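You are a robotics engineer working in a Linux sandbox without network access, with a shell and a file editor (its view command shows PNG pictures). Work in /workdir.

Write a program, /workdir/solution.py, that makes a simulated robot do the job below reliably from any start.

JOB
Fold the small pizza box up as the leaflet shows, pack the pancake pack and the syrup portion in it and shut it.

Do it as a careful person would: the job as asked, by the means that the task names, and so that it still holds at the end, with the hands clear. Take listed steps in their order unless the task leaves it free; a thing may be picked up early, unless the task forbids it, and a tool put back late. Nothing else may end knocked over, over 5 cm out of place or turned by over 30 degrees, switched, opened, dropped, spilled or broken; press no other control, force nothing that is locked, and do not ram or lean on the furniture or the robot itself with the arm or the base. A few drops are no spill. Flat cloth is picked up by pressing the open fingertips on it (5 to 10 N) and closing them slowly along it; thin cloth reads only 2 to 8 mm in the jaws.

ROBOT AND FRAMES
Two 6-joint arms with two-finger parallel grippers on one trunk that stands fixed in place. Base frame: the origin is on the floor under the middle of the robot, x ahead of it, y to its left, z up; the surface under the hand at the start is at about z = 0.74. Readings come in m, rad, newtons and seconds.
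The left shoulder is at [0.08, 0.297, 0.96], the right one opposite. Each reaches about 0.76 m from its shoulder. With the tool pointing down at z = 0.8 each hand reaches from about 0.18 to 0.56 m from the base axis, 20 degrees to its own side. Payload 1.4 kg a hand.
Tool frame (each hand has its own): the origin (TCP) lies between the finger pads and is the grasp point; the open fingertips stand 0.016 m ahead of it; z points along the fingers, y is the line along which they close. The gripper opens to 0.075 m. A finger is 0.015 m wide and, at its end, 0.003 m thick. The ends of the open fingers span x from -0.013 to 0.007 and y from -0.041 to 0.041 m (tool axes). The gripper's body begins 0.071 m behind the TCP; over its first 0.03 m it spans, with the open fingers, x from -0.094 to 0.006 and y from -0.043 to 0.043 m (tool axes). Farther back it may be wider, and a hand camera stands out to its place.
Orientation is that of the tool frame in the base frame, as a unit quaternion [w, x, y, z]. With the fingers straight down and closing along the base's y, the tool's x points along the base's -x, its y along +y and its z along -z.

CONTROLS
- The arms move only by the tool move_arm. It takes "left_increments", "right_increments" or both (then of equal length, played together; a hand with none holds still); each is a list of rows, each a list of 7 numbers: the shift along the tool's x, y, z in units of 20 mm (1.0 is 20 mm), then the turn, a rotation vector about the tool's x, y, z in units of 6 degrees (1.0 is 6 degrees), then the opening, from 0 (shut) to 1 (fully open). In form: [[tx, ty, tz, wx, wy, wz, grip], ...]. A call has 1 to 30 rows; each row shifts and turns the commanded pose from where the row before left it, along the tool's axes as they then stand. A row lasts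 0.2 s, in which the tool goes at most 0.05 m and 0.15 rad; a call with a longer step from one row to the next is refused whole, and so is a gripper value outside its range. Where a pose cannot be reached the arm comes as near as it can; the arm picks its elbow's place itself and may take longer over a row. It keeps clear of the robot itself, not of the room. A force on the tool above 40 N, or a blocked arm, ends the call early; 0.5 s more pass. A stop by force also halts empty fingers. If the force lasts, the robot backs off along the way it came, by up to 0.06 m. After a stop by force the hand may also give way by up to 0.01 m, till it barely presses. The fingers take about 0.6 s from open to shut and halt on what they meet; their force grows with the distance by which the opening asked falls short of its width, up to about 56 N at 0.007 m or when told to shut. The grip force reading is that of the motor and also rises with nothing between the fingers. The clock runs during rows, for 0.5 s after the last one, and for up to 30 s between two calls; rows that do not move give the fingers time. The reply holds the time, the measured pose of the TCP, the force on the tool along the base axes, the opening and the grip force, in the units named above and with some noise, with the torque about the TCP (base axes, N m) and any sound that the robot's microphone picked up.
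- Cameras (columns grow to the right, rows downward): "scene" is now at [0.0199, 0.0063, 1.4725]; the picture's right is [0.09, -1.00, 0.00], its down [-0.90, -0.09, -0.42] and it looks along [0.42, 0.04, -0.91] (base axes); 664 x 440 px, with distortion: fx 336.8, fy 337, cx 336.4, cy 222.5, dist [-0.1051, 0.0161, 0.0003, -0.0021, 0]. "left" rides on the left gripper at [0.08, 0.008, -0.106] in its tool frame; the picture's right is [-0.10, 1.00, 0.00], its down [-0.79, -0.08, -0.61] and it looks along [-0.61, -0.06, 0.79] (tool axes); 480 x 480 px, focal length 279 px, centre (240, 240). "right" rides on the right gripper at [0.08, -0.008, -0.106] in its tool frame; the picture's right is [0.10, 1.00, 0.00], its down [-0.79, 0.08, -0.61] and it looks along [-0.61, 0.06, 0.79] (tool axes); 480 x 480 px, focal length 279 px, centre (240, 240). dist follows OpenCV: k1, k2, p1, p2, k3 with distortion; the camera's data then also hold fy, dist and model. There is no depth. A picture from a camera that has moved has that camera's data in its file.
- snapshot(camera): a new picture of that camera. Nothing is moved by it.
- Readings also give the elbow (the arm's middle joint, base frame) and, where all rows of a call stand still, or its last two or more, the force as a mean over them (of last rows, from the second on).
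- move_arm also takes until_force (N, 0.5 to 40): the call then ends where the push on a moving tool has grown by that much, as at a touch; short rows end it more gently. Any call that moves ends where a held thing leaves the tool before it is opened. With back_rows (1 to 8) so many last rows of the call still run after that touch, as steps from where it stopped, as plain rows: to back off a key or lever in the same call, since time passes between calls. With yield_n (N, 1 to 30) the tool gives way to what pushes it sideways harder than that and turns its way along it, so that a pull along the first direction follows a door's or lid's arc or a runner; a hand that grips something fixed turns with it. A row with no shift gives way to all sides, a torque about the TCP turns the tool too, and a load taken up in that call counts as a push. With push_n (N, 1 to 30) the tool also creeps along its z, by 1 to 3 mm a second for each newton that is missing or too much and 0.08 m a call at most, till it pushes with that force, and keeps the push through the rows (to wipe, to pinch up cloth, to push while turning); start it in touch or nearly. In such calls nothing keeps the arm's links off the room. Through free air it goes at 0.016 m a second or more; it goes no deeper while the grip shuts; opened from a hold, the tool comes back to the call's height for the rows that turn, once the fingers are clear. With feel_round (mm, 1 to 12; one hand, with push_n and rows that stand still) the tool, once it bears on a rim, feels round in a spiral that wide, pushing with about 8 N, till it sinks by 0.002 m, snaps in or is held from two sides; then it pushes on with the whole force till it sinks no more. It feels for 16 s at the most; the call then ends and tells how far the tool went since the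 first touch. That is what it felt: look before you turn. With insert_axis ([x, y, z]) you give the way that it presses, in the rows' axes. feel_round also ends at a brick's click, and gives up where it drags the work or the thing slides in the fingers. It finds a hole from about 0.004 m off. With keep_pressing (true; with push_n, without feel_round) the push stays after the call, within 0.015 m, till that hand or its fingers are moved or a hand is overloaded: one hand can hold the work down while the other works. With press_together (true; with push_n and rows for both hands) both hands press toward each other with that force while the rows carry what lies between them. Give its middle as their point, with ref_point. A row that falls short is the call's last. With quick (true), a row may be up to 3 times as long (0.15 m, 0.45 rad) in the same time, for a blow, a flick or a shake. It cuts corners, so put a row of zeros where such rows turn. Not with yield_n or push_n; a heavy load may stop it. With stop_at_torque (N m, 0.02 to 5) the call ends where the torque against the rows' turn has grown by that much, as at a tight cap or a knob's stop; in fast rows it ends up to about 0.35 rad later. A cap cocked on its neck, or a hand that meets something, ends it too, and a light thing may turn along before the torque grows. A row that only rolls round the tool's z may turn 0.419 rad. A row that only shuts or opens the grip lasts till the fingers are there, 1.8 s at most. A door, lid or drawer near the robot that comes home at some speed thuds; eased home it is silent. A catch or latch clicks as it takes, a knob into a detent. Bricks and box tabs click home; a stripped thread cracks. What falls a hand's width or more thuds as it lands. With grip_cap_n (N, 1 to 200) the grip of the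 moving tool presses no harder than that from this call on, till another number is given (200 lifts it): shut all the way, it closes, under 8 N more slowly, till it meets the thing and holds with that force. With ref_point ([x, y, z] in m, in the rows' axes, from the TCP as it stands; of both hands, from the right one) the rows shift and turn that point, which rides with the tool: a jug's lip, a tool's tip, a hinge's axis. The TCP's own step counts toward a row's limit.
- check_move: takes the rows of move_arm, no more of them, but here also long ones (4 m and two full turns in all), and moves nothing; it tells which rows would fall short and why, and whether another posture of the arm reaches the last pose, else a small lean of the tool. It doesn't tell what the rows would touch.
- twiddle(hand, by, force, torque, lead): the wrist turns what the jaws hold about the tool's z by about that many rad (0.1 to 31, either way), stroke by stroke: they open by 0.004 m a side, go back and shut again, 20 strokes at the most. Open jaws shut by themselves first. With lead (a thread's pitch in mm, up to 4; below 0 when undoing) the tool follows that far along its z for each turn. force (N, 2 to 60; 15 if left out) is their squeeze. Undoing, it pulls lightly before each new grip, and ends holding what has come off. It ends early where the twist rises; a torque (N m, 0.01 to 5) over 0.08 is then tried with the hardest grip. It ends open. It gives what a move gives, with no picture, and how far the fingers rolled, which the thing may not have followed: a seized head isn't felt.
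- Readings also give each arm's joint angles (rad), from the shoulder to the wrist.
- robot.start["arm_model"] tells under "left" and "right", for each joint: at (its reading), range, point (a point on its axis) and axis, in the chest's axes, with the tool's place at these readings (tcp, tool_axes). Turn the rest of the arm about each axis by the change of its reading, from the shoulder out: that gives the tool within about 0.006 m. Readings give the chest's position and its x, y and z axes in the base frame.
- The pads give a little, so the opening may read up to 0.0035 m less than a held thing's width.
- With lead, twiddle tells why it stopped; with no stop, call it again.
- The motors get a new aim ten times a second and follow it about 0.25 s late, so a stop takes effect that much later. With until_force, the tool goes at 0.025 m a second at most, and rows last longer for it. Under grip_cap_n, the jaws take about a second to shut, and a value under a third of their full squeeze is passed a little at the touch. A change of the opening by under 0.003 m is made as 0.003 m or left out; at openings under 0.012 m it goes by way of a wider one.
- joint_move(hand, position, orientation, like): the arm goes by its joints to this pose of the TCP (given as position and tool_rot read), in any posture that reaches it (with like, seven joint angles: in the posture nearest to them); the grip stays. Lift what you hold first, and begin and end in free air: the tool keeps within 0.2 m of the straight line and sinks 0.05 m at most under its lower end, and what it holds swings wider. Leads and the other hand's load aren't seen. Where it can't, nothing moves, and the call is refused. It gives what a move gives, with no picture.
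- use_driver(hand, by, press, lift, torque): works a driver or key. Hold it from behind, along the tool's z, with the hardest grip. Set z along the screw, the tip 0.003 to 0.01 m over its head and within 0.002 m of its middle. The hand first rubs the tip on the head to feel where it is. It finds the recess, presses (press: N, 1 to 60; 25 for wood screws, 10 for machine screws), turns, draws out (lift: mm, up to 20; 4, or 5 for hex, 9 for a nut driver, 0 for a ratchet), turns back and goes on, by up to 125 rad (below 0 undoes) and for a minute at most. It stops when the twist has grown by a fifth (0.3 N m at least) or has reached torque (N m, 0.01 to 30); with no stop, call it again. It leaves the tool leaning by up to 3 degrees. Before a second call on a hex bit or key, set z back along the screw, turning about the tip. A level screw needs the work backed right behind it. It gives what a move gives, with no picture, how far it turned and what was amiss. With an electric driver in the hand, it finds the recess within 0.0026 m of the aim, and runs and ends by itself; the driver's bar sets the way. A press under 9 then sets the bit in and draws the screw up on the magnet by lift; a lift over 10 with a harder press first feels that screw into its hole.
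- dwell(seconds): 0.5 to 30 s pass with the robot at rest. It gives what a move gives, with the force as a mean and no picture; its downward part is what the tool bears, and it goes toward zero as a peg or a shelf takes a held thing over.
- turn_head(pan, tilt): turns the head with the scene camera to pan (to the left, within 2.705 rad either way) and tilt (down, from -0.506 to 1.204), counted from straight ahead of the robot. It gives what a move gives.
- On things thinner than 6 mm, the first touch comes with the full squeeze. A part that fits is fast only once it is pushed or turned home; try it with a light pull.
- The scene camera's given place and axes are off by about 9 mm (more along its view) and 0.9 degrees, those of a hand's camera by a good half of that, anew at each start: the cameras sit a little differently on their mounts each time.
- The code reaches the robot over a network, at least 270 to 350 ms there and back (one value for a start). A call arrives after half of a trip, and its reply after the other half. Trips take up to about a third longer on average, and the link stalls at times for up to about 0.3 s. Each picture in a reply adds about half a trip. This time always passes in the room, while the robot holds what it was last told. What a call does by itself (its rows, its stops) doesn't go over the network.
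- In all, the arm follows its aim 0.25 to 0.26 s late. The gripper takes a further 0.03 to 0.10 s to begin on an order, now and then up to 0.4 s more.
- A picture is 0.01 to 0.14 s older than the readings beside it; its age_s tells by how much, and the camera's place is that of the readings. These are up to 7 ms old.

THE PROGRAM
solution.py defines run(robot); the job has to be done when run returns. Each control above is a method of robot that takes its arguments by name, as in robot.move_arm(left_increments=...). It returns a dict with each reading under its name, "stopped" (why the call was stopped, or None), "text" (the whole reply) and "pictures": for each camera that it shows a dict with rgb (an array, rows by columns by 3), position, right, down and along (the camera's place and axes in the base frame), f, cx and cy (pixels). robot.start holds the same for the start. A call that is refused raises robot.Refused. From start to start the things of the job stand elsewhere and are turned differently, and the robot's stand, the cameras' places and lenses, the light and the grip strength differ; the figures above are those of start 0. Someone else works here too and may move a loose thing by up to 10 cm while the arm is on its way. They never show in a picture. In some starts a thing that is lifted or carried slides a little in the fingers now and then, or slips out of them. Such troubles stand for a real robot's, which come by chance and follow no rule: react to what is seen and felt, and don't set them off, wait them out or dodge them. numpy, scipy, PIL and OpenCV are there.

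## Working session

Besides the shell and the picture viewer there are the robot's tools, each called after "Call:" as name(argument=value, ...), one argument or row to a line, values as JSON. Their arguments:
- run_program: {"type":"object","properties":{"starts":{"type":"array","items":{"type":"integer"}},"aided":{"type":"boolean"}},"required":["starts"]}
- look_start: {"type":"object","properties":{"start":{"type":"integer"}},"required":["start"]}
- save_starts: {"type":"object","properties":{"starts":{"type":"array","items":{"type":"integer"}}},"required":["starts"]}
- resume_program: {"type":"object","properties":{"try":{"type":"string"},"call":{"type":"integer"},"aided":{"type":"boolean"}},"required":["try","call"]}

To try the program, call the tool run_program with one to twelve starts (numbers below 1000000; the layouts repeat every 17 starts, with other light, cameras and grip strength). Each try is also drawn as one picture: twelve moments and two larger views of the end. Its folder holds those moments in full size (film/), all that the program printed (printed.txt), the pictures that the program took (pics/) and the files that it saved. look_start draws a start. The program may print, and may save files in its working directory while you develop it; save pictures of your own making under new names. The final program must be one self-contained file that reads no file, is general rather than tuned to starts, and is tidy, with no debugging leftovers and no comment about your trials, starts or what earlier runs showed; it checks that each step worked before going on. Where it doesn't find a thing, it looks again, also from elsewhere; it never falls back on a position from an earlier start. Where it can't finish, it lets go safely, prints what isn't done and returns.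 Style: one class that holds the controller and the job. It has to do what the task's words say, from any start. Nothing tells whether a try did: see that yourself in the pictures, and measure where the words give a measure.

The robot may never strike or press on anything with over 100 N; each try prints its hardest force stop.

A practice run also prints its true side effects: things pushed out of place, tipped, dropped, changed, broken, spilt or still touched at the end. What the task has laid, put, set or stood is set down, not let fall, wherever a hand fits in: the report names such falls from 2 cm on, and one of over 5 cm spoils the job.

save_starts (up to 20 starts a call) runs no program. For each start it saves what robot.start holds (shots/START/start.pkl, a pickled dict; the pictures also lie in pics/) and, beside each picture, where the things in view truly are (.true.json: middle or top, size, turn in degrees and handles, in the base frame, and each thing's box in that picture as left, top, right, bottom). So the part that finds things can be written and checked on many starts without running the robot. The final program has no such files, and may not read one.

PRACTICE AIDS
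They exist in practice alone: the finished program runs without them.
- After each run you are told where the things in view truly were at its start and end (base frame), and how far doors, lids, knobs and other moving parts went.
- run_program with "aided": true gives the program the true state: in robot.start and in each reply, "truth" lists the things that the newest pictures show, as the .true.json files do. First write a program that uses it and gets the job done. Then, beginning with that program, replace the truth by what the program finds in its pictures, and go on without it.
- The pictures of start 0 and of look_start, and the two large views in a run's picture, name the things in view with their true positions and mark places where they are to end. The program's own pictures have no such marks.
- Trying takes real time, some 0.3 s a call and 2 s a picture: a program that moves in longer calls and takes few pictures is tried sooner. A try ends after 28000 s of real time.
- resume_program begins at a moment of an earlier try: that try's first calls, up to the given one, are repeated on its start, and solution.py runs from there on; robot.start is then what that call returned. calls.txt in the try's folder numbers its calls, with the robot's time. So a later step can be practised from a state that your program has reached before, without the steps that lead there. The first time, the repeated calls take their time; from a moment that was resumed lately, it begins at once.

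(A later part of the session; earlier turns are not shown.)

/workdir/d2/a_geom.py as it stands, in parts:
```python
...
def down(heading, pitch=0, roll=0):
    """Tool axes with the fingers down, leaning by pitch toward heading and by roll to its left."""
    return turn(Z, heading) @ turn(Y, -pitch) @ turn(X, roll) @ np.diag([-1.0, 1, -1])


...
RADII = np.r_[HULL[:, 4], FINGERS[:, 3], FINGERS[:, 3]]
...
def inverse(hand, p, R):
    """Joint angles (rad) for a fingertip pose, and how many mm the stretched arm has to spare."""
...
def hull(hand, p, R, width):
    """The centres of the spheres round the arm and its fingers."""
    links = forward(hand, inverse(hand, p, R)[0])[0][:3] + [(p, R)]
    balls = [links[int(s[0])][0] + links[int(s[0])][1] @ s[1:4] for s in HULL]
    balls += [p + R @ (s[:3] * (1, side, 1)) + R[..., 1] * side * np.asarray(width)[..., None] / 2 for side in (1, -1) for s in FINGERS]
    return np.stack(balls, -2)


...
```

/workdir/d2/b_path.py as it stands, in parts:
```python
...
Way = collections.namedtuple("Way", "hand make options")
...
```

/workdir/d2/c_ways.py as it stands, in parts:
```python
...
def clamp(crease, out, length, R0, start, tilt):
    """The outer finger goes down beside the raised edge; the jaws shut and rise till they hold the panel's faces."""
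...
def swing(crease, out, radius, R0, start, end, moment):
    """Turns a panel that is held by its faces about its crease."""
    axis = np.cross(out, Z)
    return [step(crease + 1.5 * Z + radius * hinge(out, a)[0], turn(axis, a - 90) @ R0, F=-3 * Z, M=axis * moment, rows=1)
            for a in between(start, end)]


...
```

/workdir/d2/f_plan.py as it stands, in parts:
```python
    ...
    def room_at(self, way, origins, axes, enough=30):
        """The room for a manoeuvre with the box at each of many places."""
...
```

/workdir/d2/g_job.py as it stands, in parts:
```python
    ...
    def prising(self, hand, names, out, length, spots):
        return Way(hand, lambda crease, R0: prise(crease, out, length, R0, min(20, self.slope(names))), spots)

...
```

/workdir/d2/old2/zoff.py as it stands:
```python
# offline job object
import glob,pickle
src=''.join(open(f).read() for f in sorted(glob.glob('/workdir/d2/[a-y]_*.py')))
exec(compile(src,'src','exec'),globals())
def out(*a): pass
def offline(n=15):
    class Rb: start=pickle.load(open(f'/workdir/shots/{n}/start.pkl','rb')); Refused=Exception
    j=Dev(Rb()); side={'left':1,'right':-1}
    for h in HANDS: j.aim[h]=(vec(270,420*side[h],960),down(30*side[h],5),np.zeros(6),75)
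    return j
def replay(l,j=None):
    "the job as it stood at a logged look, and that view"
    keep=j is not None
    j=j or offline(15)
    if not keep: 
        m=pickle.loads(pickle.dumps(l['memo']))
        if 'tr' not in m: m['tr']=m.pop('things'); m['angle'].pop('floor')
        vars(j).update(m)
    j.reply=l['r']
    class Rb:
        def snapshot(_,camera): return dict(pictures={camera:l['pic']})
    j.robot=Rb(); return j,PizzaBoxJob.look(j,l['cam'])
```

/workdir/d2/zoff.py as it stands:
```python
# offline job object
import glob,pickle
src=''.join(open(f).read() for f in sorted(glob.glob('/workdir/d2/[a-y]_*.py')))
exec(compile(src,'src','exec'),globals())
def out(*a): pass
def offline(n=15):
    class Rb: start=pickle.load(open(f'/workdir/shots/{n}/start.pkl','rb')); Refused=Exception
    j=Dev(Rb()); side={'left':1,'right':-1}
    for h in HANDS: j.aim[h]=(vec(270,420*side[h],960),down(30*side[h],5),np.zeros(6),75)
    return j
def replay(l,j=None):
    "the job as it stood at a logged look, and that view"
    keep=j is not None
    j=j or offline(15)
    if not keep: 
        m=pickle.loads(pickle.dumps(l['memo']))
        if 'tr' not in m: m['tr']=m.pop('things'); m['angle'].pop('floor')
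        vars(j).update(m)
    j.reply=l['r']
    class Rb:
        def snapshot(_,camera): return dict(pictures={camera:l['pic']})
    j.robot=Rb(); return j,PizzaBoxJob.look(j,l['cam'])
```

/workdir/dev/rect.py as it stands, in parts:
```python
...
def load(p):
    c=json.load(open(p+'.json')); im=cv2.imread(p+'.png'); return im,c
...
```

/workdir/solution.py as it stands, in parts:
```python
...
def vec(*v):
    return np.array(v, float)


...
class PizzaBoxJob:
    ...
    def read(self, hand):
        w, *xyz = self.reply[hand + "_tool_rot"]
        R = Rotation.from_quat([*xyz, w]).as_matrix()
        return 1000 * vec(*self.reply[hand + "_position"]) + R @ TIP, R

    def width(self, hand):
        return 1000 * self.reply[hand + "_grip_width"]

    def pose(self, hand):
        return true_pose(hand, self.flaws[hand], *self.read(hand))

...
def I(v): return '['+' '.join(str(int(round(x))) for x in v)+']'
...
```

Call:
run_program(
  starts=[15,11,2],
  aided=true,
)

```text
start 15: the program crashed; ended at 228 s after 103 calls; force stops 0; side effects: none; picture: runs/081_start15/film.png
truly, at the start (base frame, m): small pizza box middle [0.366, 0.077, 0.741], turned -177.0 degrees; pancake pack middle [0.451, 0.386, 0.751], turned 76.0 degrees; small pizza box inside top [0.366, 0.075, 0.743], turned -177.0 degrees; syrup portion middle [0.339, -0.407, 0.749], turned 131.0 degrees; small pizza box lid flap middle [0.384, -0.244, 0.741], turned to 0.0 degrees (shut 90.0, open 0.0); small pizza box right lid wing middle [0.282, -0.151, 0.741], turned to 0.0 degrees (shut 90.0, open 0.0); small pizza box inner wall middle [0.356, 0.246, 0.741], turned to -0.0 degrees (shut 90.0, open 0.0); small pizza box wall top middle [0.358, 0.218,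 0.741], turned to -0.0 degrees (shut 90.0, open 0.0); small pizza box lid middle [0.378, -0.142, 0.741], turned to 0.0 degrees (shut 90.0, open 0.0); small pizza box right front ear middle [0.252, 0.183, 0.741], turned to -0.0 degrees (shut 90.0, open 0.0); small pizza box front wall middle [0.359, 0.189, 0.741], turned to -0.0 degrees (shut 90.0, open 0.0); small pizza box left lid wing middle [0.475, -0.14, 0.741], turned to 0.0 degrees (shut 90.0, open 0.0)
truly, at the end (base frame, m): small pizza box middle [0.369, 0.073, 0.742], turned -177.0 degrees; pancake pack middle [0.451, 0.386, 0.751], turned 76.0 degrees; small pizza box inside top [0.369, 0.071, 0.743], turned -177.0 degrees; small pizza box right side middle [0.263, 0.068, 0.75], turned to 20.5 degrees (shut 90.0, open 0.0); small pizza box right back ear middle [0.269, -0.044, 0.751], turned to 0.2 degrees (shut 90.0, open 0.0); small pizza box right front ear middle [0.258, 0.18, 0.75], turned to 0.0 degrees (shut 90.0, open 0.0); small pizza box back wall middle [0.374, -0.04, 0.742], turned to -0.0 degrees (shut 90.0, open 0.0); small pizza box front wall middle [0.363, 0.185, 0.742], turned to 0.3 degrees (shut 90.0, open 0.0); small pizza box wall top middle [0.362, 0.214, 0.742], turned to -0.0 degrees (shut 90.0, open 0.0); small pizza box inner wall middle [0.361, 0.242, 0.742], turned to -0.0 degrees (shut 90.0, open 0.0); small pizza box left side middle [0.476, 0.078, 0.742], turned to 0.0 degrees (shut 90.0, open 0.0); small pizza box right lid wing middle [0.282, -0.154, 0.742], turned to 0.0 degrees (shut 90.0, open 0.0); small pizza box lid middle [0.379, -0.146, 0.741], turned to 0.0 degrees (shut 90.0, open 0.0); small pizza box left back ear middle [0.481, -0.034, 0.742], turned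 to 0.1 degrees (shut 90.0, open 0.0); small pizza box left front ear middle [0.47, 0.19, 0.742], turned to 0.0 degrees (shut 90.0, open 0.0); small pizza box left lid wing middle [0.476, -0.145, 0.742], turned to 0.0 degrees (shut 90.0, open 0.0)
truly, parts that move: small pizza box lid flap turns from 90 (shut) to 0 (open) degrees: 0 at the start, 0 to 0 on the way, 0 at the end; small pizza box right lid wing turns from 90 (shut) to 0 (open) degrees: 0 at the start, 0 to 0 on the way, 0 at the end; small pizza box inner wall turns from 90 (shut) to 0 (open) degrees: -0 at the start, -0 to -0 on the way, -0 at the end; small pizza box wall top turns from 90 (shut) to 0 (open) degrees: -0 at the start, -0 to -0 on the way, -0 at the end; small pizza box lid turns from 90 (shut) to 0 (open) degrees: 0 at the start, -0.1 to 0 on the way, 0 at the end; small pizza box right front ear turns from 90 (shut) to 0 (open) degrees: -0 at the start, -0 to 0.1 on the way, 0 at the end; small pizza box front wall turns from 90 (shut) to 0 (open) degrees: -0 at the start, -0 to 0.3 on the way, 0.3 at the end; small pizza box left lid wing turns from 90 (shut) to 0 (open) degrees: 0 at the start, 0 to 0 on the way, 0 at the end
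Traceback (most recent call last):
  File "solution.py", line 1400, in run
    try: experiment(j)
         ~~~~~~~~~~^^^
  File "solution.py", line 1405, in experiment
    for s in j.steps(): j.attempt(*s)
                        ~~~~~~~~~^^^^
  File "solution.py", line 1302, in attempt
    act(*arguments)
    ~~~^^^^^^^^^^^^
  File "solution.py", line 1126, in fold_side
    take, fold, leave = self.approach(way)
                        ~~~~~~~~~~~~~^^^^^
  File "solution.py", line 978, in approach
    option, before = self.choose(way, busy), self.aim[way.hand][0]
                     ~~~~~~~~~~~^^^^^^^^^^^
  File "solution.py", line 972, in choose
    self.note("choose", round(best[0]), way.options.index(best[1])) if best[0] < enough else 0
                                        ~~~~~~~~~~~~~~~~~^^^^^^^^^
ValueError: The truth value of an array with more than one element is ambiguous. Use a.any() or a.all()

start 11: the program crashed; ended at 180 s after 79 calls; force stops 0; side effects: pancake box is still touched; picture: runs/081_start11/film.png
truly, at the start (base frame, m): small pizza box middle [0.362, -0.01, 0.741], turned 14.0 degrees; pancake pack middle [0.491, 0.346, 0.751], turned 150.0 degrees; small pizza box inside top [0.361, -0.008, 0.743], turned 14.0 degrees; syrup portion middle [0.427, -0.378, 0.749], turned 17.0 degrees; small pizza box inner wall middle [0.404, -0.174, 0.741], turned to -0.0 degrees (shut 90.0, open 0.0); small pizza box lid middle [0.307, 0.202, 0.741], turned to 0.0 degrees (shut 90.0, open 0.0); small pizza box wall top middle [0.397, -0.147, 0.741], turned to -0.0 degrees (shut 90.0, open 0.0); small pizza box right lid wing middle [0.4, 0.23, 0.741], turned to 0.0 degrees (shut 90.0, open 0.0); small pizza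 box left front ear middle [0.286, -0.145, 0.741], turned to -0.0 degrees (shut 90.0, open 0.0); small pizza box front wall middle [0.39, -0.119, 0.741], turned to -0.0 degrees (shut 90.0, open 0.0); small pizza box back wall middle [0.334, 0.099, 0.741], turned to -0.0 degrees (shut 90.0, open 0.0); small pizza box right back ear middle [0.438, 0.125, 0.741], turned to 0.0 degrees (shut 90.0, open 0.0); small pizza box left lid wing middle [0.213, 0.182, 0.741], turned to 0.0 degrees (shut 90.0, open 0.0); small pizza box lid flap middle [0.282, 0.302, 0.741], turned to 0.0 degrees (shut 90.0, open 0.0); small pizza box left back ear middle [0.23, 0.072, 0.741], turned to 0.0 degrees (shut 90.0, open 0.0); small pizza box right front ear middle [0.493, -0.092, 0.741], turned to -0.0 degrees (shut 90.0, open 0.0)
truly, at the end (base frame, m): small pizza box middle [0.362, -0.013, 0.741], turned 14.0 degrees; small pizza box inside top [0.362, -0.011, 0.743], turned 14.0 degrees; syrup portion middle [0.427, -0.378, 0.749], turned 17.0 degrees; small pizza box left side middle [0.258, -0.039, 0.742], turned to 0.1 degrees (shut 90.0, open 0.0); small pizza box left back ear middle [0.231, 0.069, 0.742], turned to 0.3 degrees (shut 90.0, open 0.0); small pizza box left front ear middle [0.286, -0.148, 0.742], turned to 0.1 degrees (shut 90.0, open 0.0); small pizza box back wall middle [0.335, 0.096, 0.741], turned to 0.0 degrees (shut 90.0, open 0.0); small pizza box front wall middle [0.39, -0.122, 0.742], turned to 0.0 degrees (shut 90.0, open 0.0); small pizza box wall top middle [0.397, -0.15, 0.742], turned to -0.0 degrees (shut 90.0, open 0.0); small pizza box inner wall middle [0.404, -0.178, 0.742], turned to -0.0 degrees (shut 90.0, open 0.0); small pizza box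 right side middle [0.466, 0.013, 0.742], turned to 0.1 degrees (shut 90.0, open 0.0); small pizza box left lid wing middle [0.214, 0.179, 0.742], turned to 0.0 degrees (shut 90.0, open 0.0); small pizza box lid middle [0.308, 0.199, 0.742], turned to -0.0 degrees (shut 90.0, open 0.0); small pizza box right front ear middle [0.493, -0.096, 0.742], turned to 0.0 degrees (shut 90.0, open 0.0); small pizza box lid flap middle [0.283, 0.299, 0.742], turned to 0.0 degrees (shut 90.0, open 0.0); leaflet middle [0.698, -0.075, 0.873], turned -90.0 degrees
truly, parts that move: small pizza box inner wall turns from 90 (shut) to 0 (open) degrees: -0 at the start, -0 to -0 on the way, -0 at the end; small pizza box lid turns from 90 (shut) to 0 (open) degrees: 0 at the start, -0.1 to 0 on the way, -0 at the end; small pizza box wall top turns from 90 (shut) to 0 (open) degrees: -0 at the start, -0 to -0 on the way, -0 at the end; small pizza box right lid wing turns from 90 (shut) to 0 (open) degrees: 0 at the start, 0 to 0.1 on the way, 0.1 at the end; small pizza box left front ear turns from 90 (shut) to 0 (open) degrees: -0 at the start, -0 to 0.1 on the way, 0.1 at the end; small pizza box front wall turns from 90 (shut) to 0 (open) degrees: -0 at the start, -0 to -0 on the way, 0 at the end; small pizza box back wall turns from 90 (shut) to 0 (open) degrees: -0 at the start, -0 to 0.1 on the way, 0 at the end; small pizza box right back ear turns from 90 (shut) to 0 (open) degrees: 0 at the start, 0 to 0 on the way, 0 at the end
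folding the first side up: a hand was stopped
Traceback (most recent call last):
  File "solution.py", line 1302, in attempt
    act(*arguments)
    ~~~^^^^^^^^^^^^
  File "solution.py", line 1125, in fold_side
    self.prise_up(lift, [name], 19)
    ~~~~~~~~~~~~~^^^^^^^^^^^^^^^^^^
  File "solution.py", line 1100, in prise_up
    self.move(way.hand, plant)
    ~~~~~~~~~^^^^^^^^^^^^^^^^^
  File "solution.py", line 731, in move
    raise Mishap("a hand was stopped")
<run_path>.Mishap: a hand was stopped

During handling of the above exception, another exception occurred:

Traceback (most recent call last):
  File "solution.py", line 1400, in run
    try: experiment(j)
         ~~~~~~~~~~^^^
  File "solution.py", line 1405, in experiment
    for s in j.steps(): j.attempt(*s)
                        ~~~~~~~~~^^^^
  File "solution.py", line 1306, in attempt
    self.let_go()
    ~~~~~~~~~~~^^
  File "solution.py", line 1292, in let_go
    self.play({hand: sample(self.aim[hand], [step(rows=2), step(width=max(40, self.width(hand) + 8), rows=3), step(by=50 * Z, speed=15)], ROOM)})
    ~~~~~~~~~^^^^^^^^^^^^^^^^^^^^^^^^^^^^^^^^^^^^^^^^^^^^^^^^^^^^^^^^^^^^^^^^^^^^^^^^^^^^^^^^^^^^^^^^^^^^^^^^^^^^^^^^^^^^^^^^^^^^^^^^^^^^^^^^^^^^
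  File "solution.py", line 757, in play
    self.reply = self.robot.move_arm(grip_cap_n=cap, **{h + "_increments": t[i:i + 30] for h, t in table.items()})
                 ~~~~~~~~~~~~~~~~~~~^^^^^^^^^^^^^^^^^^^^^^^^^^^^^^^^^^^^^^^^^^^^^^^^^^^^^^^^^^^^^^^^^^^^^^^^^^^^^^
  File "solution.py", line 1345, in f
    r=getattr(robot,k)(**a); s.ncall+=1; s.absorb(r); s.last=r; return r
Refused: 1.0933333333333333 is not a number from 0 to 1

start 2: the program crashed; ended at 170 s after 66 calls; force stops 0; side effects: none; picture: runs/081_start2/film.png
truly, at the start (base frame, m): small pizza box middle [0.497, 0.111, 0.741], turned -168.0 degrees; pancake pack middle [0.481, 0.466, 0.751], turned -114.0 degrees; small pizza box inside top [0.497, 0.109, 0.743], turned -168.0 degrees; syrup portion middle [0.405, -0.284, 0.749], turned -136.0 degrees; small pizza box right front ear middle [0.369, 0.199, 0.741], turned to -0.0 degrees (shut 90.0, open 0.0); small pizza box wall top middle [0.468, 0.249, 0.741], turned to -0.0 degrees (shut 90.0, open 0.0); small pizza box inner wall middle [0.462, 0.277, 0.741], turned to -0.0 degrees (shut 90.0, open 0.0); small pizza box front wall middle [0.474, 0.221, 0.741], turned to -0.0 degrees (shut 90.0, open 0.0); small pizza box right side middle [0.392, 0.089, 0.741], turned to -0.0 degrees (shut 90.0, open 0.0); small pizza box left front ear middle [0.579, 0.243, 0.741], turned to -0.0 degrees (shut 90.0, open 0.0); small pizza box right back ear middle [0.415, -0.02, 0.741], turned to 0.0 degrees (shut 90.0, open 0.0); small pizza box left side middle [0.602, 0.132, 0.741], turned to -0.0 degrees (shut 90.0, open 0.0); small pizza box back wall middle [0.519, 0.001, 0.741], turned to -0.0 degrees (shut 90.0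, open 0.0); small pizza box lid flap middle [0.562, -0.204, 0.741], turned to 0.0 degrees (shut 90.0, open 0.0); small pizza box right lid wing middle [0.447, -0.127, 0.741], turned to 0.0 degrees (shut 90.0, open 0.0); small pizza box left back ear middle [0.624, 0.023, 0.741], turned to 0.0 degrees (shut 90.0, open 0.0)
truly, at the end (base frame, m): small pizza box middle [0.463, 0.112, 0.741], turned -169.0 degrees; pancake pack middle [0.481, 0.466, 0.751], turned -114.0 degrees; small pizza box inside top [0.463, 0.11, 0.743], turned -169.0 degrees; syrup portion middle [0.405, -0.284, 0.749], turned -136.0 degrees; small pizza box inner wall middle [0.431, 0.278, 0.742], turned to -0.0 degrees (shut 90.0, open 0.0); small pizza box right front ear middle [0.337, 0.203, 0.742], turned to 0.0 degrees (shut 90.0, open 0.0); small pizza box wall top middle [0.437, 0.25, 0.742], turned to 0.0 degrees (shut 90.0, open 0.0); small pizza box front wall middle [0.442, 0.222, 0.742], turned to 0.0 degrees (shut 90.0, open 0.0); small pizza box right lid wing middle [0.408, -0.125, 0.742], turned to 0.0 degrees (shut 90.0, open 0.0); small pizza box left front ear middle [0.547, 0.242, 0.742], turned to 0.0 degrees (shut 90.0, open 0.0); small pizza box lid flap middle [0.522, -0.205, 0.741], turned to 0.0 degrees (shut 90.0, open 0.0); small pizza box right side middle [0.357, 0.092, 0.742], turned to 0.1 degrees (shut 90.0, open 0.0)
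truly, parts that move: small pizza box right front ear turns from 90 (shut) to 0 (open) degrees: -0 at the start, -0 to -0 on the way, 0 at the end; small pizza box wall top turns from 90 (shut) to 0 (open) degrees: -0 at the start, -0 to -0 on the way, 0 at the end; small pizza box inner wall turns from 90 (shut) to 0 (open) degrees: -0 at the start, -0 to -0 on the way, -0 at the end; small pizza box front wall turns from 90 (shut) to 0 (open) degrees: -0 at the start, -0 to -0 on the way, 0 at the end; small pizza box right side turns from 90 (shut) to 0 (open) degrees: -0 at the start, -0 to 0.1 on the way, 0.1 at the end; small pizza box left front ear turns from 90 (shut) to 0 (open) degrees: -0 at the start, -0 to -0 on the way, 0 at the end; small pizza box right back ear turns from 90 (shut) to 0 (open) degrees: 0 at the start, 0 to 0.1 on the way, 0.1 at the end; small pizza box left side turns from 90 (shut) to 0 (open) degrees: -0 at the start, -0 to 0.1 on the way, 0.1 at the end
Traceback (most recent call last):
  File "solution.py", line 1400, in run
    try: experiment(j)
         ~~~~~~~~~~^^^
  File "solution.py", line 1405, in experiment
    for s in j.steps(): j.attempt(*s)
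                        ~~~~~~~~~^^^^
  File "solution.py", line 1302, in attempt
    act(*arguments)
    ~~~^^^^^^^^^^^^
  File "solution.py", line 1125, in fold_side
    self.prise_up(lift, [name], 19)
    ~~~~~~~~~~~~~^^^^^^^^^^^^^^^^^^
  File "solution.py", line 1099, in prise_up
    plant, shut, roll, leave = self.approach(way)
                               ~~~~~~~~~~~~~^^^^^
  File "solution.py", line 978, in approach
    option, before = self.choose(way, busy), self.aim[way.hand][0]
                     ~~~~~~~~~~~^^^^^^^^^^^
  File "solution.py", line 972, in choose
    self.note("choose", round(best[0]), way.options.index(best[1])) if best[0] < enough else 0
                                        ~~~~~~~~~~~~~~~~~^^^^^^^^^
ValueError: The truth value of an array with more than one element is ambiguous. Use a.any() or a.all()
```

```bash
cd /workdir; wc -l d2/[a-y]_*.py; for n in 15 11 2; do cut -c1-260 runs/081_start$n/out.txt; done
```

```text
  132 d2/a_geom.py
   64 d2/b_path.py
   48 d2/c_card.py
  222 d2/c_vision.py
  186 d2/c_ways.py
  175 d2/d_ctl.py
  129 d2/e_see.py
  112 d2/f_plan.py
  262 d2/g_job.py
   72 d2/y_dev.py
 1402 total
gauge [7 -2 0] chi2 0.8 19
  # == folding the first side up 44
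  # place 6 -> 30.0 cost 1.0 [ 1 -1 -2]
slide[50] l[22 -17 3] e[22 -17 0] F[-1 4 -13] w75/0 r[-2 -5 1] | box[366 77] y-177   
  # place 7 -> 30.0 cost 1.0 [ 1  0 -2]
slide[60] l[30 2 4] e[30 2 1] F[-4 -3 -14] w75/0 r[0 -6 0] | box[367 74] y-177   
  # place 11 -> 30.0 cost 1.0 [ 1 -1 -1]
slide[67] l[18 -20 3] e[18 -20 0] F[-1 4 -14] w75/0 r[-3 -4 0] | box[372 75] y-177   
roll[81] r[86 -1 9] e[-8 -1 -9] F[-1 -1 -11] w26/0 | box[367 72] y-177 RS2  
   see[85] box[368 72] y-177 RS2
roll[90] r[90 -2 9] e[-3 -2 -11] F[2 2 -12] w22/0 | box[366 72] y-177 RS8  
   see[94] box[368 72] y-177 RS8
roll[99] r[96 -3 19] e[6 -3 -2] F[-4 -1 -14] w46/12 | box[366 72] y-177 RS50  
   see[103] box[369 73] y-177 RS20
END robot 226 s, real 156 s, cpu 42 s, calls 103
gauge [-2 5 0] chi2 0.5 18
  # == folding the first side up 43
  # place 6 -> 30.0 cost 1.0 [2 0 0]
slide[49] r[34 5 3] e[34 5 0] F[-5 -3 -14] w74/0 r[0 6 1] | box[366 -12] y15   
roll[63] l[84 4 4] e[-10 4 -14] F[-1 1 -10] w10/0 | box[366 -13] y15   
   see[67] box[366 -13] y15 
roll[72] l[83 3 6] e[-11 3 -12] F[0 0 -11] w19/0 r[-1 -3 0] | box[362 -13] y14   
   see[76] box[362 -13] y14 
[78] l[105 3 0] e[1 3 -1] F[1 0 -16] w74/0 | box[362 -13] y14  [('left hand out of reach, a', "row 11 (row 11: the arm would meet the robot's body; short by 0.004 m ")] 
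  # MISHAP a hand was stopped
END robot 179 s, real 128 s, cpu 31 s, calls 78
gauge [3 -2 0] chi2 0.5 17
  # == folding the first side up 41
  # place -99 -> 30.0 cost 2.0 [ 0  0 -5]
slide[47] l[24 3 2] e[24 3 -1] F[-3 -3 -13] w75/0 r[-1 -5 1] | box[497 111] y-168   
  # place -99 -> 30.0 cost 2.0 [ 0  0 -5]
slide[54] l[22 0 2] e[22 0 -1] F[-2 -2 -12] w75/0 r[-1 -5 1] | box[500 111] y-169   
  # place -99 -> 30.0 cost 2.0 [-3  0 -4]
slide[61] l[-18 -2 3] e[-18 -2 0] F[2 0 -6] w75/0 r[1 4 1] | box[470 110] y-170   
END robot 170 s, real 126 s, cpu 44 s, calls 66
```

```bash
cd /workdir; grep -l "def carry(self" runs/*/solution.py | tr '\n' ' '; f=$(grep -l "def carry(self" runs/*/solution.py | tail -1); grep -A22 "def carry(self" $f; grep -h "^carry\|^slide\|^shift" runs/0[23]*/out.txt | cut -c1-140 | head -20; python3 - <<'E'
exec(open('/workdir/d2/zoff.py').read())
for run,a,b in (('081_start15',77,100),('081_start11',59,79)):
  L=pickle.load(open(f'/workdir/runs/{run}/log.pkl','rb')); j=offline(15)
  for l in L:
    if a<=l['n']<=b and 'tag' in l:
        vars(j).update(l['memo']); j.reply=l['r']; h=j.back; p,R=j.pose(h); c,B=j.box; w=j.width(h)
        tips=[((p+R@Y*s*w/2-c)@B).round(1) for s in (1,-1)]
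        print(l['n'],l['tag'],tips[0].tolist(),tips[1].tolist(),round(w,1),round(l['r'][h+'_finger_force']),I(-vec(*l['r'][h+'_ft_force'])@B),[v for k,v in l['r'].items() if 'reach' in k])
E
```

```text
runs/024_start15/solution.py runs/025_start15/solution.py     def carry(self, centre, yaw):
        """Both shut fingertips stand on the table in opposite notches of the blank and take it along."""
        origin, axes = self.box
        spin = wrap(yaw - np.degrees(np.arctan2(axes[1, 0], axes[0, 0])))
        shift = (vec(*centre, TABLE) - origin) @ axes

        def paths(side, swing_a, swing_b):
            notch = {self.front: vec(85 * side, -149, 0), self.back: vec(-100 * side, 149, 0)}
            aside = {self.front: vec(16 * side, -14, 0), self.back: vec(-24 * side, 12, 0)}
            squeeze = 4 * unit(notch[self.back] - notch[self.front])
            made = {}
            for hand, sign, swing in ((self.front, 1, swing_a), (self.back, -1, swing_b)):
                p, start = notch[hand], notch[hand] + aside[hand]
                force = sign * squeeze - 5 * Z
                path = [step(start + 30 * Z, self.upright(hand, p, swing), width=0), step(start + 12 * Z), step(start, speed=5),
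                        step(F=-5 * Z), step(p, F=force, rows=5), step(F=force, rows=2)]
                for u in np.linspace(0, 1, 11)[1:]:
                    Q, last = turn(Z, spin * u), p
                    p = shift * u + Q @ notch[hand]
                    path.append(step(p, self.upright(hand, p, swing), F=Q @ force + 2 * unit(p - last), rows=2))
                made[hand] = path + [step(F=Q @ force, rows=2), step(by=0.7 * Q @ aside[hand], F=-4 * Z, rows=3), step(),
                                     step(by=12 * Z, speed=6), step(by=40 * Z)]
            return made
carry[4] l[-45 -175 51] e[1 1 -1] F[2 -1 2] r[-37 203 51] e[1 -1 -1] F[-2 0 1] | box[356 82] y162  
shift[4] r[-136 51 20] e[18 23 -11] F[1 1 1] w2/58 | box[416 70] y175 t7 z0.764 LS77 RS74 
shift[4] r[30 73 35] e[1 -3 4] F[-1 -1 -1] w2/58 | box[389 56] y173 t1 z0.742 LS77 RS74 
shift[6] r[35 63 34] e[1 -3 3] F[-1 3 -1] w2/58 | box[389 56] y166 LS77 RS74 
shift[6] r[35 63 35] e[1 -3 3] F[-2 1 -2] w2/58 | box[389 56] y166 t1 z0.742 LS77 RS74 
shift[6] r[84 42 35] e[2 -5 3] F[-1 0 -2] w2/57 | box[388 55] y172 t1 z0.742 LS80 RS78 
shift[9] r[95 13 34] e[-3 -1 3] F[1 2 -2] w2/58 | box[393 38] y156 RB71 LB72 IW19 RF75 RS70 FW44 LF70 LS72 
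78  [142.6, 2.8, -0.7] [68.0, 3.5, 2.0] 74.6 0 [3 -2 -20] []
79  [132.5, 2.6, -0.6] [70.9, 3.3, 2.1] 61.7 9 [-3 -2 -21] []
80  [132.6, 2.6, -0.6] [71.1, 3.3, 2.1] 61.5 8 [-4 -2 -21] []
81 roll [98.0, -1.1, 15.2] [74.9, -1.1, 3.2] 26.0 0 [-1 -1 -11] []
82  [143.3, -2.8, 43.1] [69.6, -2.9, 47.1] 73.8 0 [2 2 0] []
86 travel [141.0, -0.7, 42.7] [67.3, -0.8, 47.0] 73.8 0 [2 2 1] []
87  [142.2, 2.2, -0.7] [68.8, 2.7, 2.2] 73.4 0 [2 -1 -20] []
88  [132.2, 2.2, -0.6] [70.9, 2.6, 2.2] 61.4 10 [-4 -2 -21] []
89  [132.2, 2.1, -0.6] [70.9, 2.5, 2.1] 61.4 11 [-4 -2 -22] []
90 roll [98.9, -1.5, 14.6] [80.5, -1.5, 3.2] 21.6 0 [2 2 -12] []
91  [142.4, -1.0, 43.3] [68.2, -1.4, 47.7] 74.3 0 [0 2 1] []
95 travel [142.4, -0.8, 42.6] [68.3, -0.8, 47.1] 74.3 0 [3 3 1] []
96  [142.9, 4.6, -1.7] [69.0, 5.7, 1.1] 74.0 0 [1 -2 -22] []
97  [131.3, 2.7, -0.6] [69.8, 3.8, 2.2] 61.5 9 [-4 -2 -20] []
98  [131.3, 2.6, -0.6] [69.8, 3.7, 2.2] 61.5 9 [-4 -3 -21] []
99 roll [113.7, -2.8, 33.9] [78.3, -2.8, 4.4] 46.1 12 [-4 -1 -14] []
100  [141.9, -1.6, 42.2] [68.0, -1.7, 46.5] 74.0 0 [1 1 0] []
59  [71.0, 6.0, -0.9] [145.8, 4.8, -2.7] 74.8 0 [3 2 -19] []
60  [75.1, 4.9, 0.3] [133.8, 4.1, -2.0] 58.8 12 [-4 2 -19] []
61  [78.2, 4.6, -0.2] [133.8, 4.1, -2.3] 55.6 11 [-5 1 -19] []
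62  [78.2, 4.6, -0.2] [133.8, 4.1, -2.3] 55.6 11 [-3 1 -20] []
63 roll [79.6, 3.7, 1.9] [88.7, 3.6, 6.6] 10.2 0 [-1 1 -10] []
64  [66.0, 0.9, 47.3] [140.2, 0.6, 43.0] 74.4 0 [0 -1 1] []
68 travel [64.7, 0.9, 46.4] [139.0, 0.7, 42.2] 74.4 0 [1 -1 -1] []
69  [70.0, 6.1, -1.2] [144.0, 4.9, -3.0] 74.0 0 [3 0 -20] []
70  [74.7, 4.4, 0.3] [133.4, 3.8, -1.9] 58.8 10 [-4 1 -21] []
71  [75.2, 4.5, 0.2] [133.5, 3.8, -2.0] 58.4 8 [-4 1 -19] []
72 roll [74.8, 2.9, 1.7] [92.0, 2.6, 10.3] 19.2 0 [0 0 -11] []
73  [68.8, 0.2, 45.8] [142.9, 0.2, 41.6] 74.2 0 [0 3 0] []
77 travel [65.8, 2.0, 45.7] [139.9, 1.7, 41.1] 74.2 0 [0 1 0] []
78  [68.4, 3.7, 0.6] [142.4, 2.4, -1.4] 74.0 0 [1 0 -16] ["row 11 (row 11: the arm would meet the robot's body; short by 0.004 m and 0.017 rad)"]
```

```bash
cd /workdir; cat > tmp/t1.py <<'E'
exec(open('/workdir/d2/zoff.py').read())
L=pickle.load(open(f'/workdir/runs/081_start11/log.pkl','rb')); j=offline(15)
for l in L:
    if l['n'] in(59,69,78) and 'tag' in l:
        vars(j).update(l['memo']); j.reply=l['r']; h=j.back
        for nm,(p,R) in (('cmd',j.command[h]),('aim',j.aim[h][:2])):
            b=hull(h,p,R,74); d=np.hypot(np.maximum(b[:,0]-152,0),np.maximum(b[:,2]-848,0))-RADII; i=d[3:].argmin()+3
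            print(l['n'],nm,p,i,b[i],d[i].round(),np.degrees(inverse(h,p,R)[0]))
L=pickle.load(open('/workdir/tmp/layouts.pkl','rb'))
for n in sorted(L):
    j=offline(n); vars(j).update(L[n]); o=[]
    for side in (1,-1):
        for hand in (j.back,j.front):
            name,out_='RS' if side>0 else 'LS',side*X
            def fold(crease,R0):
                take,radius=clamp(crease,out_,51,R0,19,20)
                return take,swing(crease,out_,radius,R0,70,138,150)
            sg=-90 if hand==j.back else 90
            spots=[(vec(81.5*side,y,0),down(sg,lean)) for y in (0,40,-40,65,-65) for lean in (20,28,12)]
            o.append([round(j.room_at(w,j.box[0][None],j.box[1][None],99)[0]) for w in (j.prising(hand,[name],out_,51,spots),Way(hand,fold,spots))])
    print(n,'RS back/front',o[:2],'LS',o[2:])
E
python3 tmp/t1.py
```

```text
59 cmd [212.  19. 698.] 27 [177.   2. 756.] 9.0 [-59.  40.  28.  16.  -8.  15.]
59 aim [268. -37. 741.] 18 [228.  84. 834.] 51.0 [-59.  35.  25.  10.  -2.  15.]
69 cmd [208.  19. 699.] 27 [172.   2. 757.] 4.0 [-60.  40.  29.  16.  -8.  15.]
69 aim [263. -37. 741.] 18 [223.  84. 834.] 46.0 [-60.  35.  25.  10.  -2.  15.]
78 cmd [204.  21. 699.] 27 [168.   5. 758.] 0.0 [-60.  39.  30.  16.  -8.  15.]
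78 aim [259. -35. 741.] 28 [205. -61. 831.] 41.0 [-60.  34.  26.  10.  -2.  15.]
0 RS back/front [[9, -99], [67, 29]] LS [[-99, -99], [75, 42]]
1 RS back/front [[-24, -29], [-19, -35]] LS [[75, 18], [75, 34]]
2 RS back/front [[-99, -99], [57, -65]] LS [[-99, -99], [13, -99]]
3 RS back/front [[-99, -99], [69, 49]] LS [[-99, -99], [69, 3]]
4 RS back/front [[74, 48], [61, -56]] LS [[41, -14], [30, -99]]
5 RS back/front [[35, 6], [33, 2]] LS [[70, 29], [69, -43]]
6 RS back/front [[56, 49], [9, -99]] LS [[50, -84], [-99, -99]]
7 RS back/front [[50, -99], [75, 37]] LS [[-96, -99], [75, 23]]
8 RS back/front [[67, 5], [50, -80]] LS [[50, -99], [-41, -99]]
9 RS back/front [[50, 49], [8, -99]] LS [[69, 49], [-99, -99]]
10 RS back/front [[50, 29], [53, -55]] LS [[50, -72], [45, -99]]
11 RS back/front [[47, 13], [41, -15]] LS [[75, 52], [69, -99]]
13 RS back/front [[26, -7], [38, -9]] LS [[75, 52], [75, -33]]
15 RS back/front [[34, -43], [34, 10]] LS [[50, -99], [75, 36]]
16 RS back/front [[69, 49], [-91, -99]] LS [[50, -99], [-99, -99]]
```

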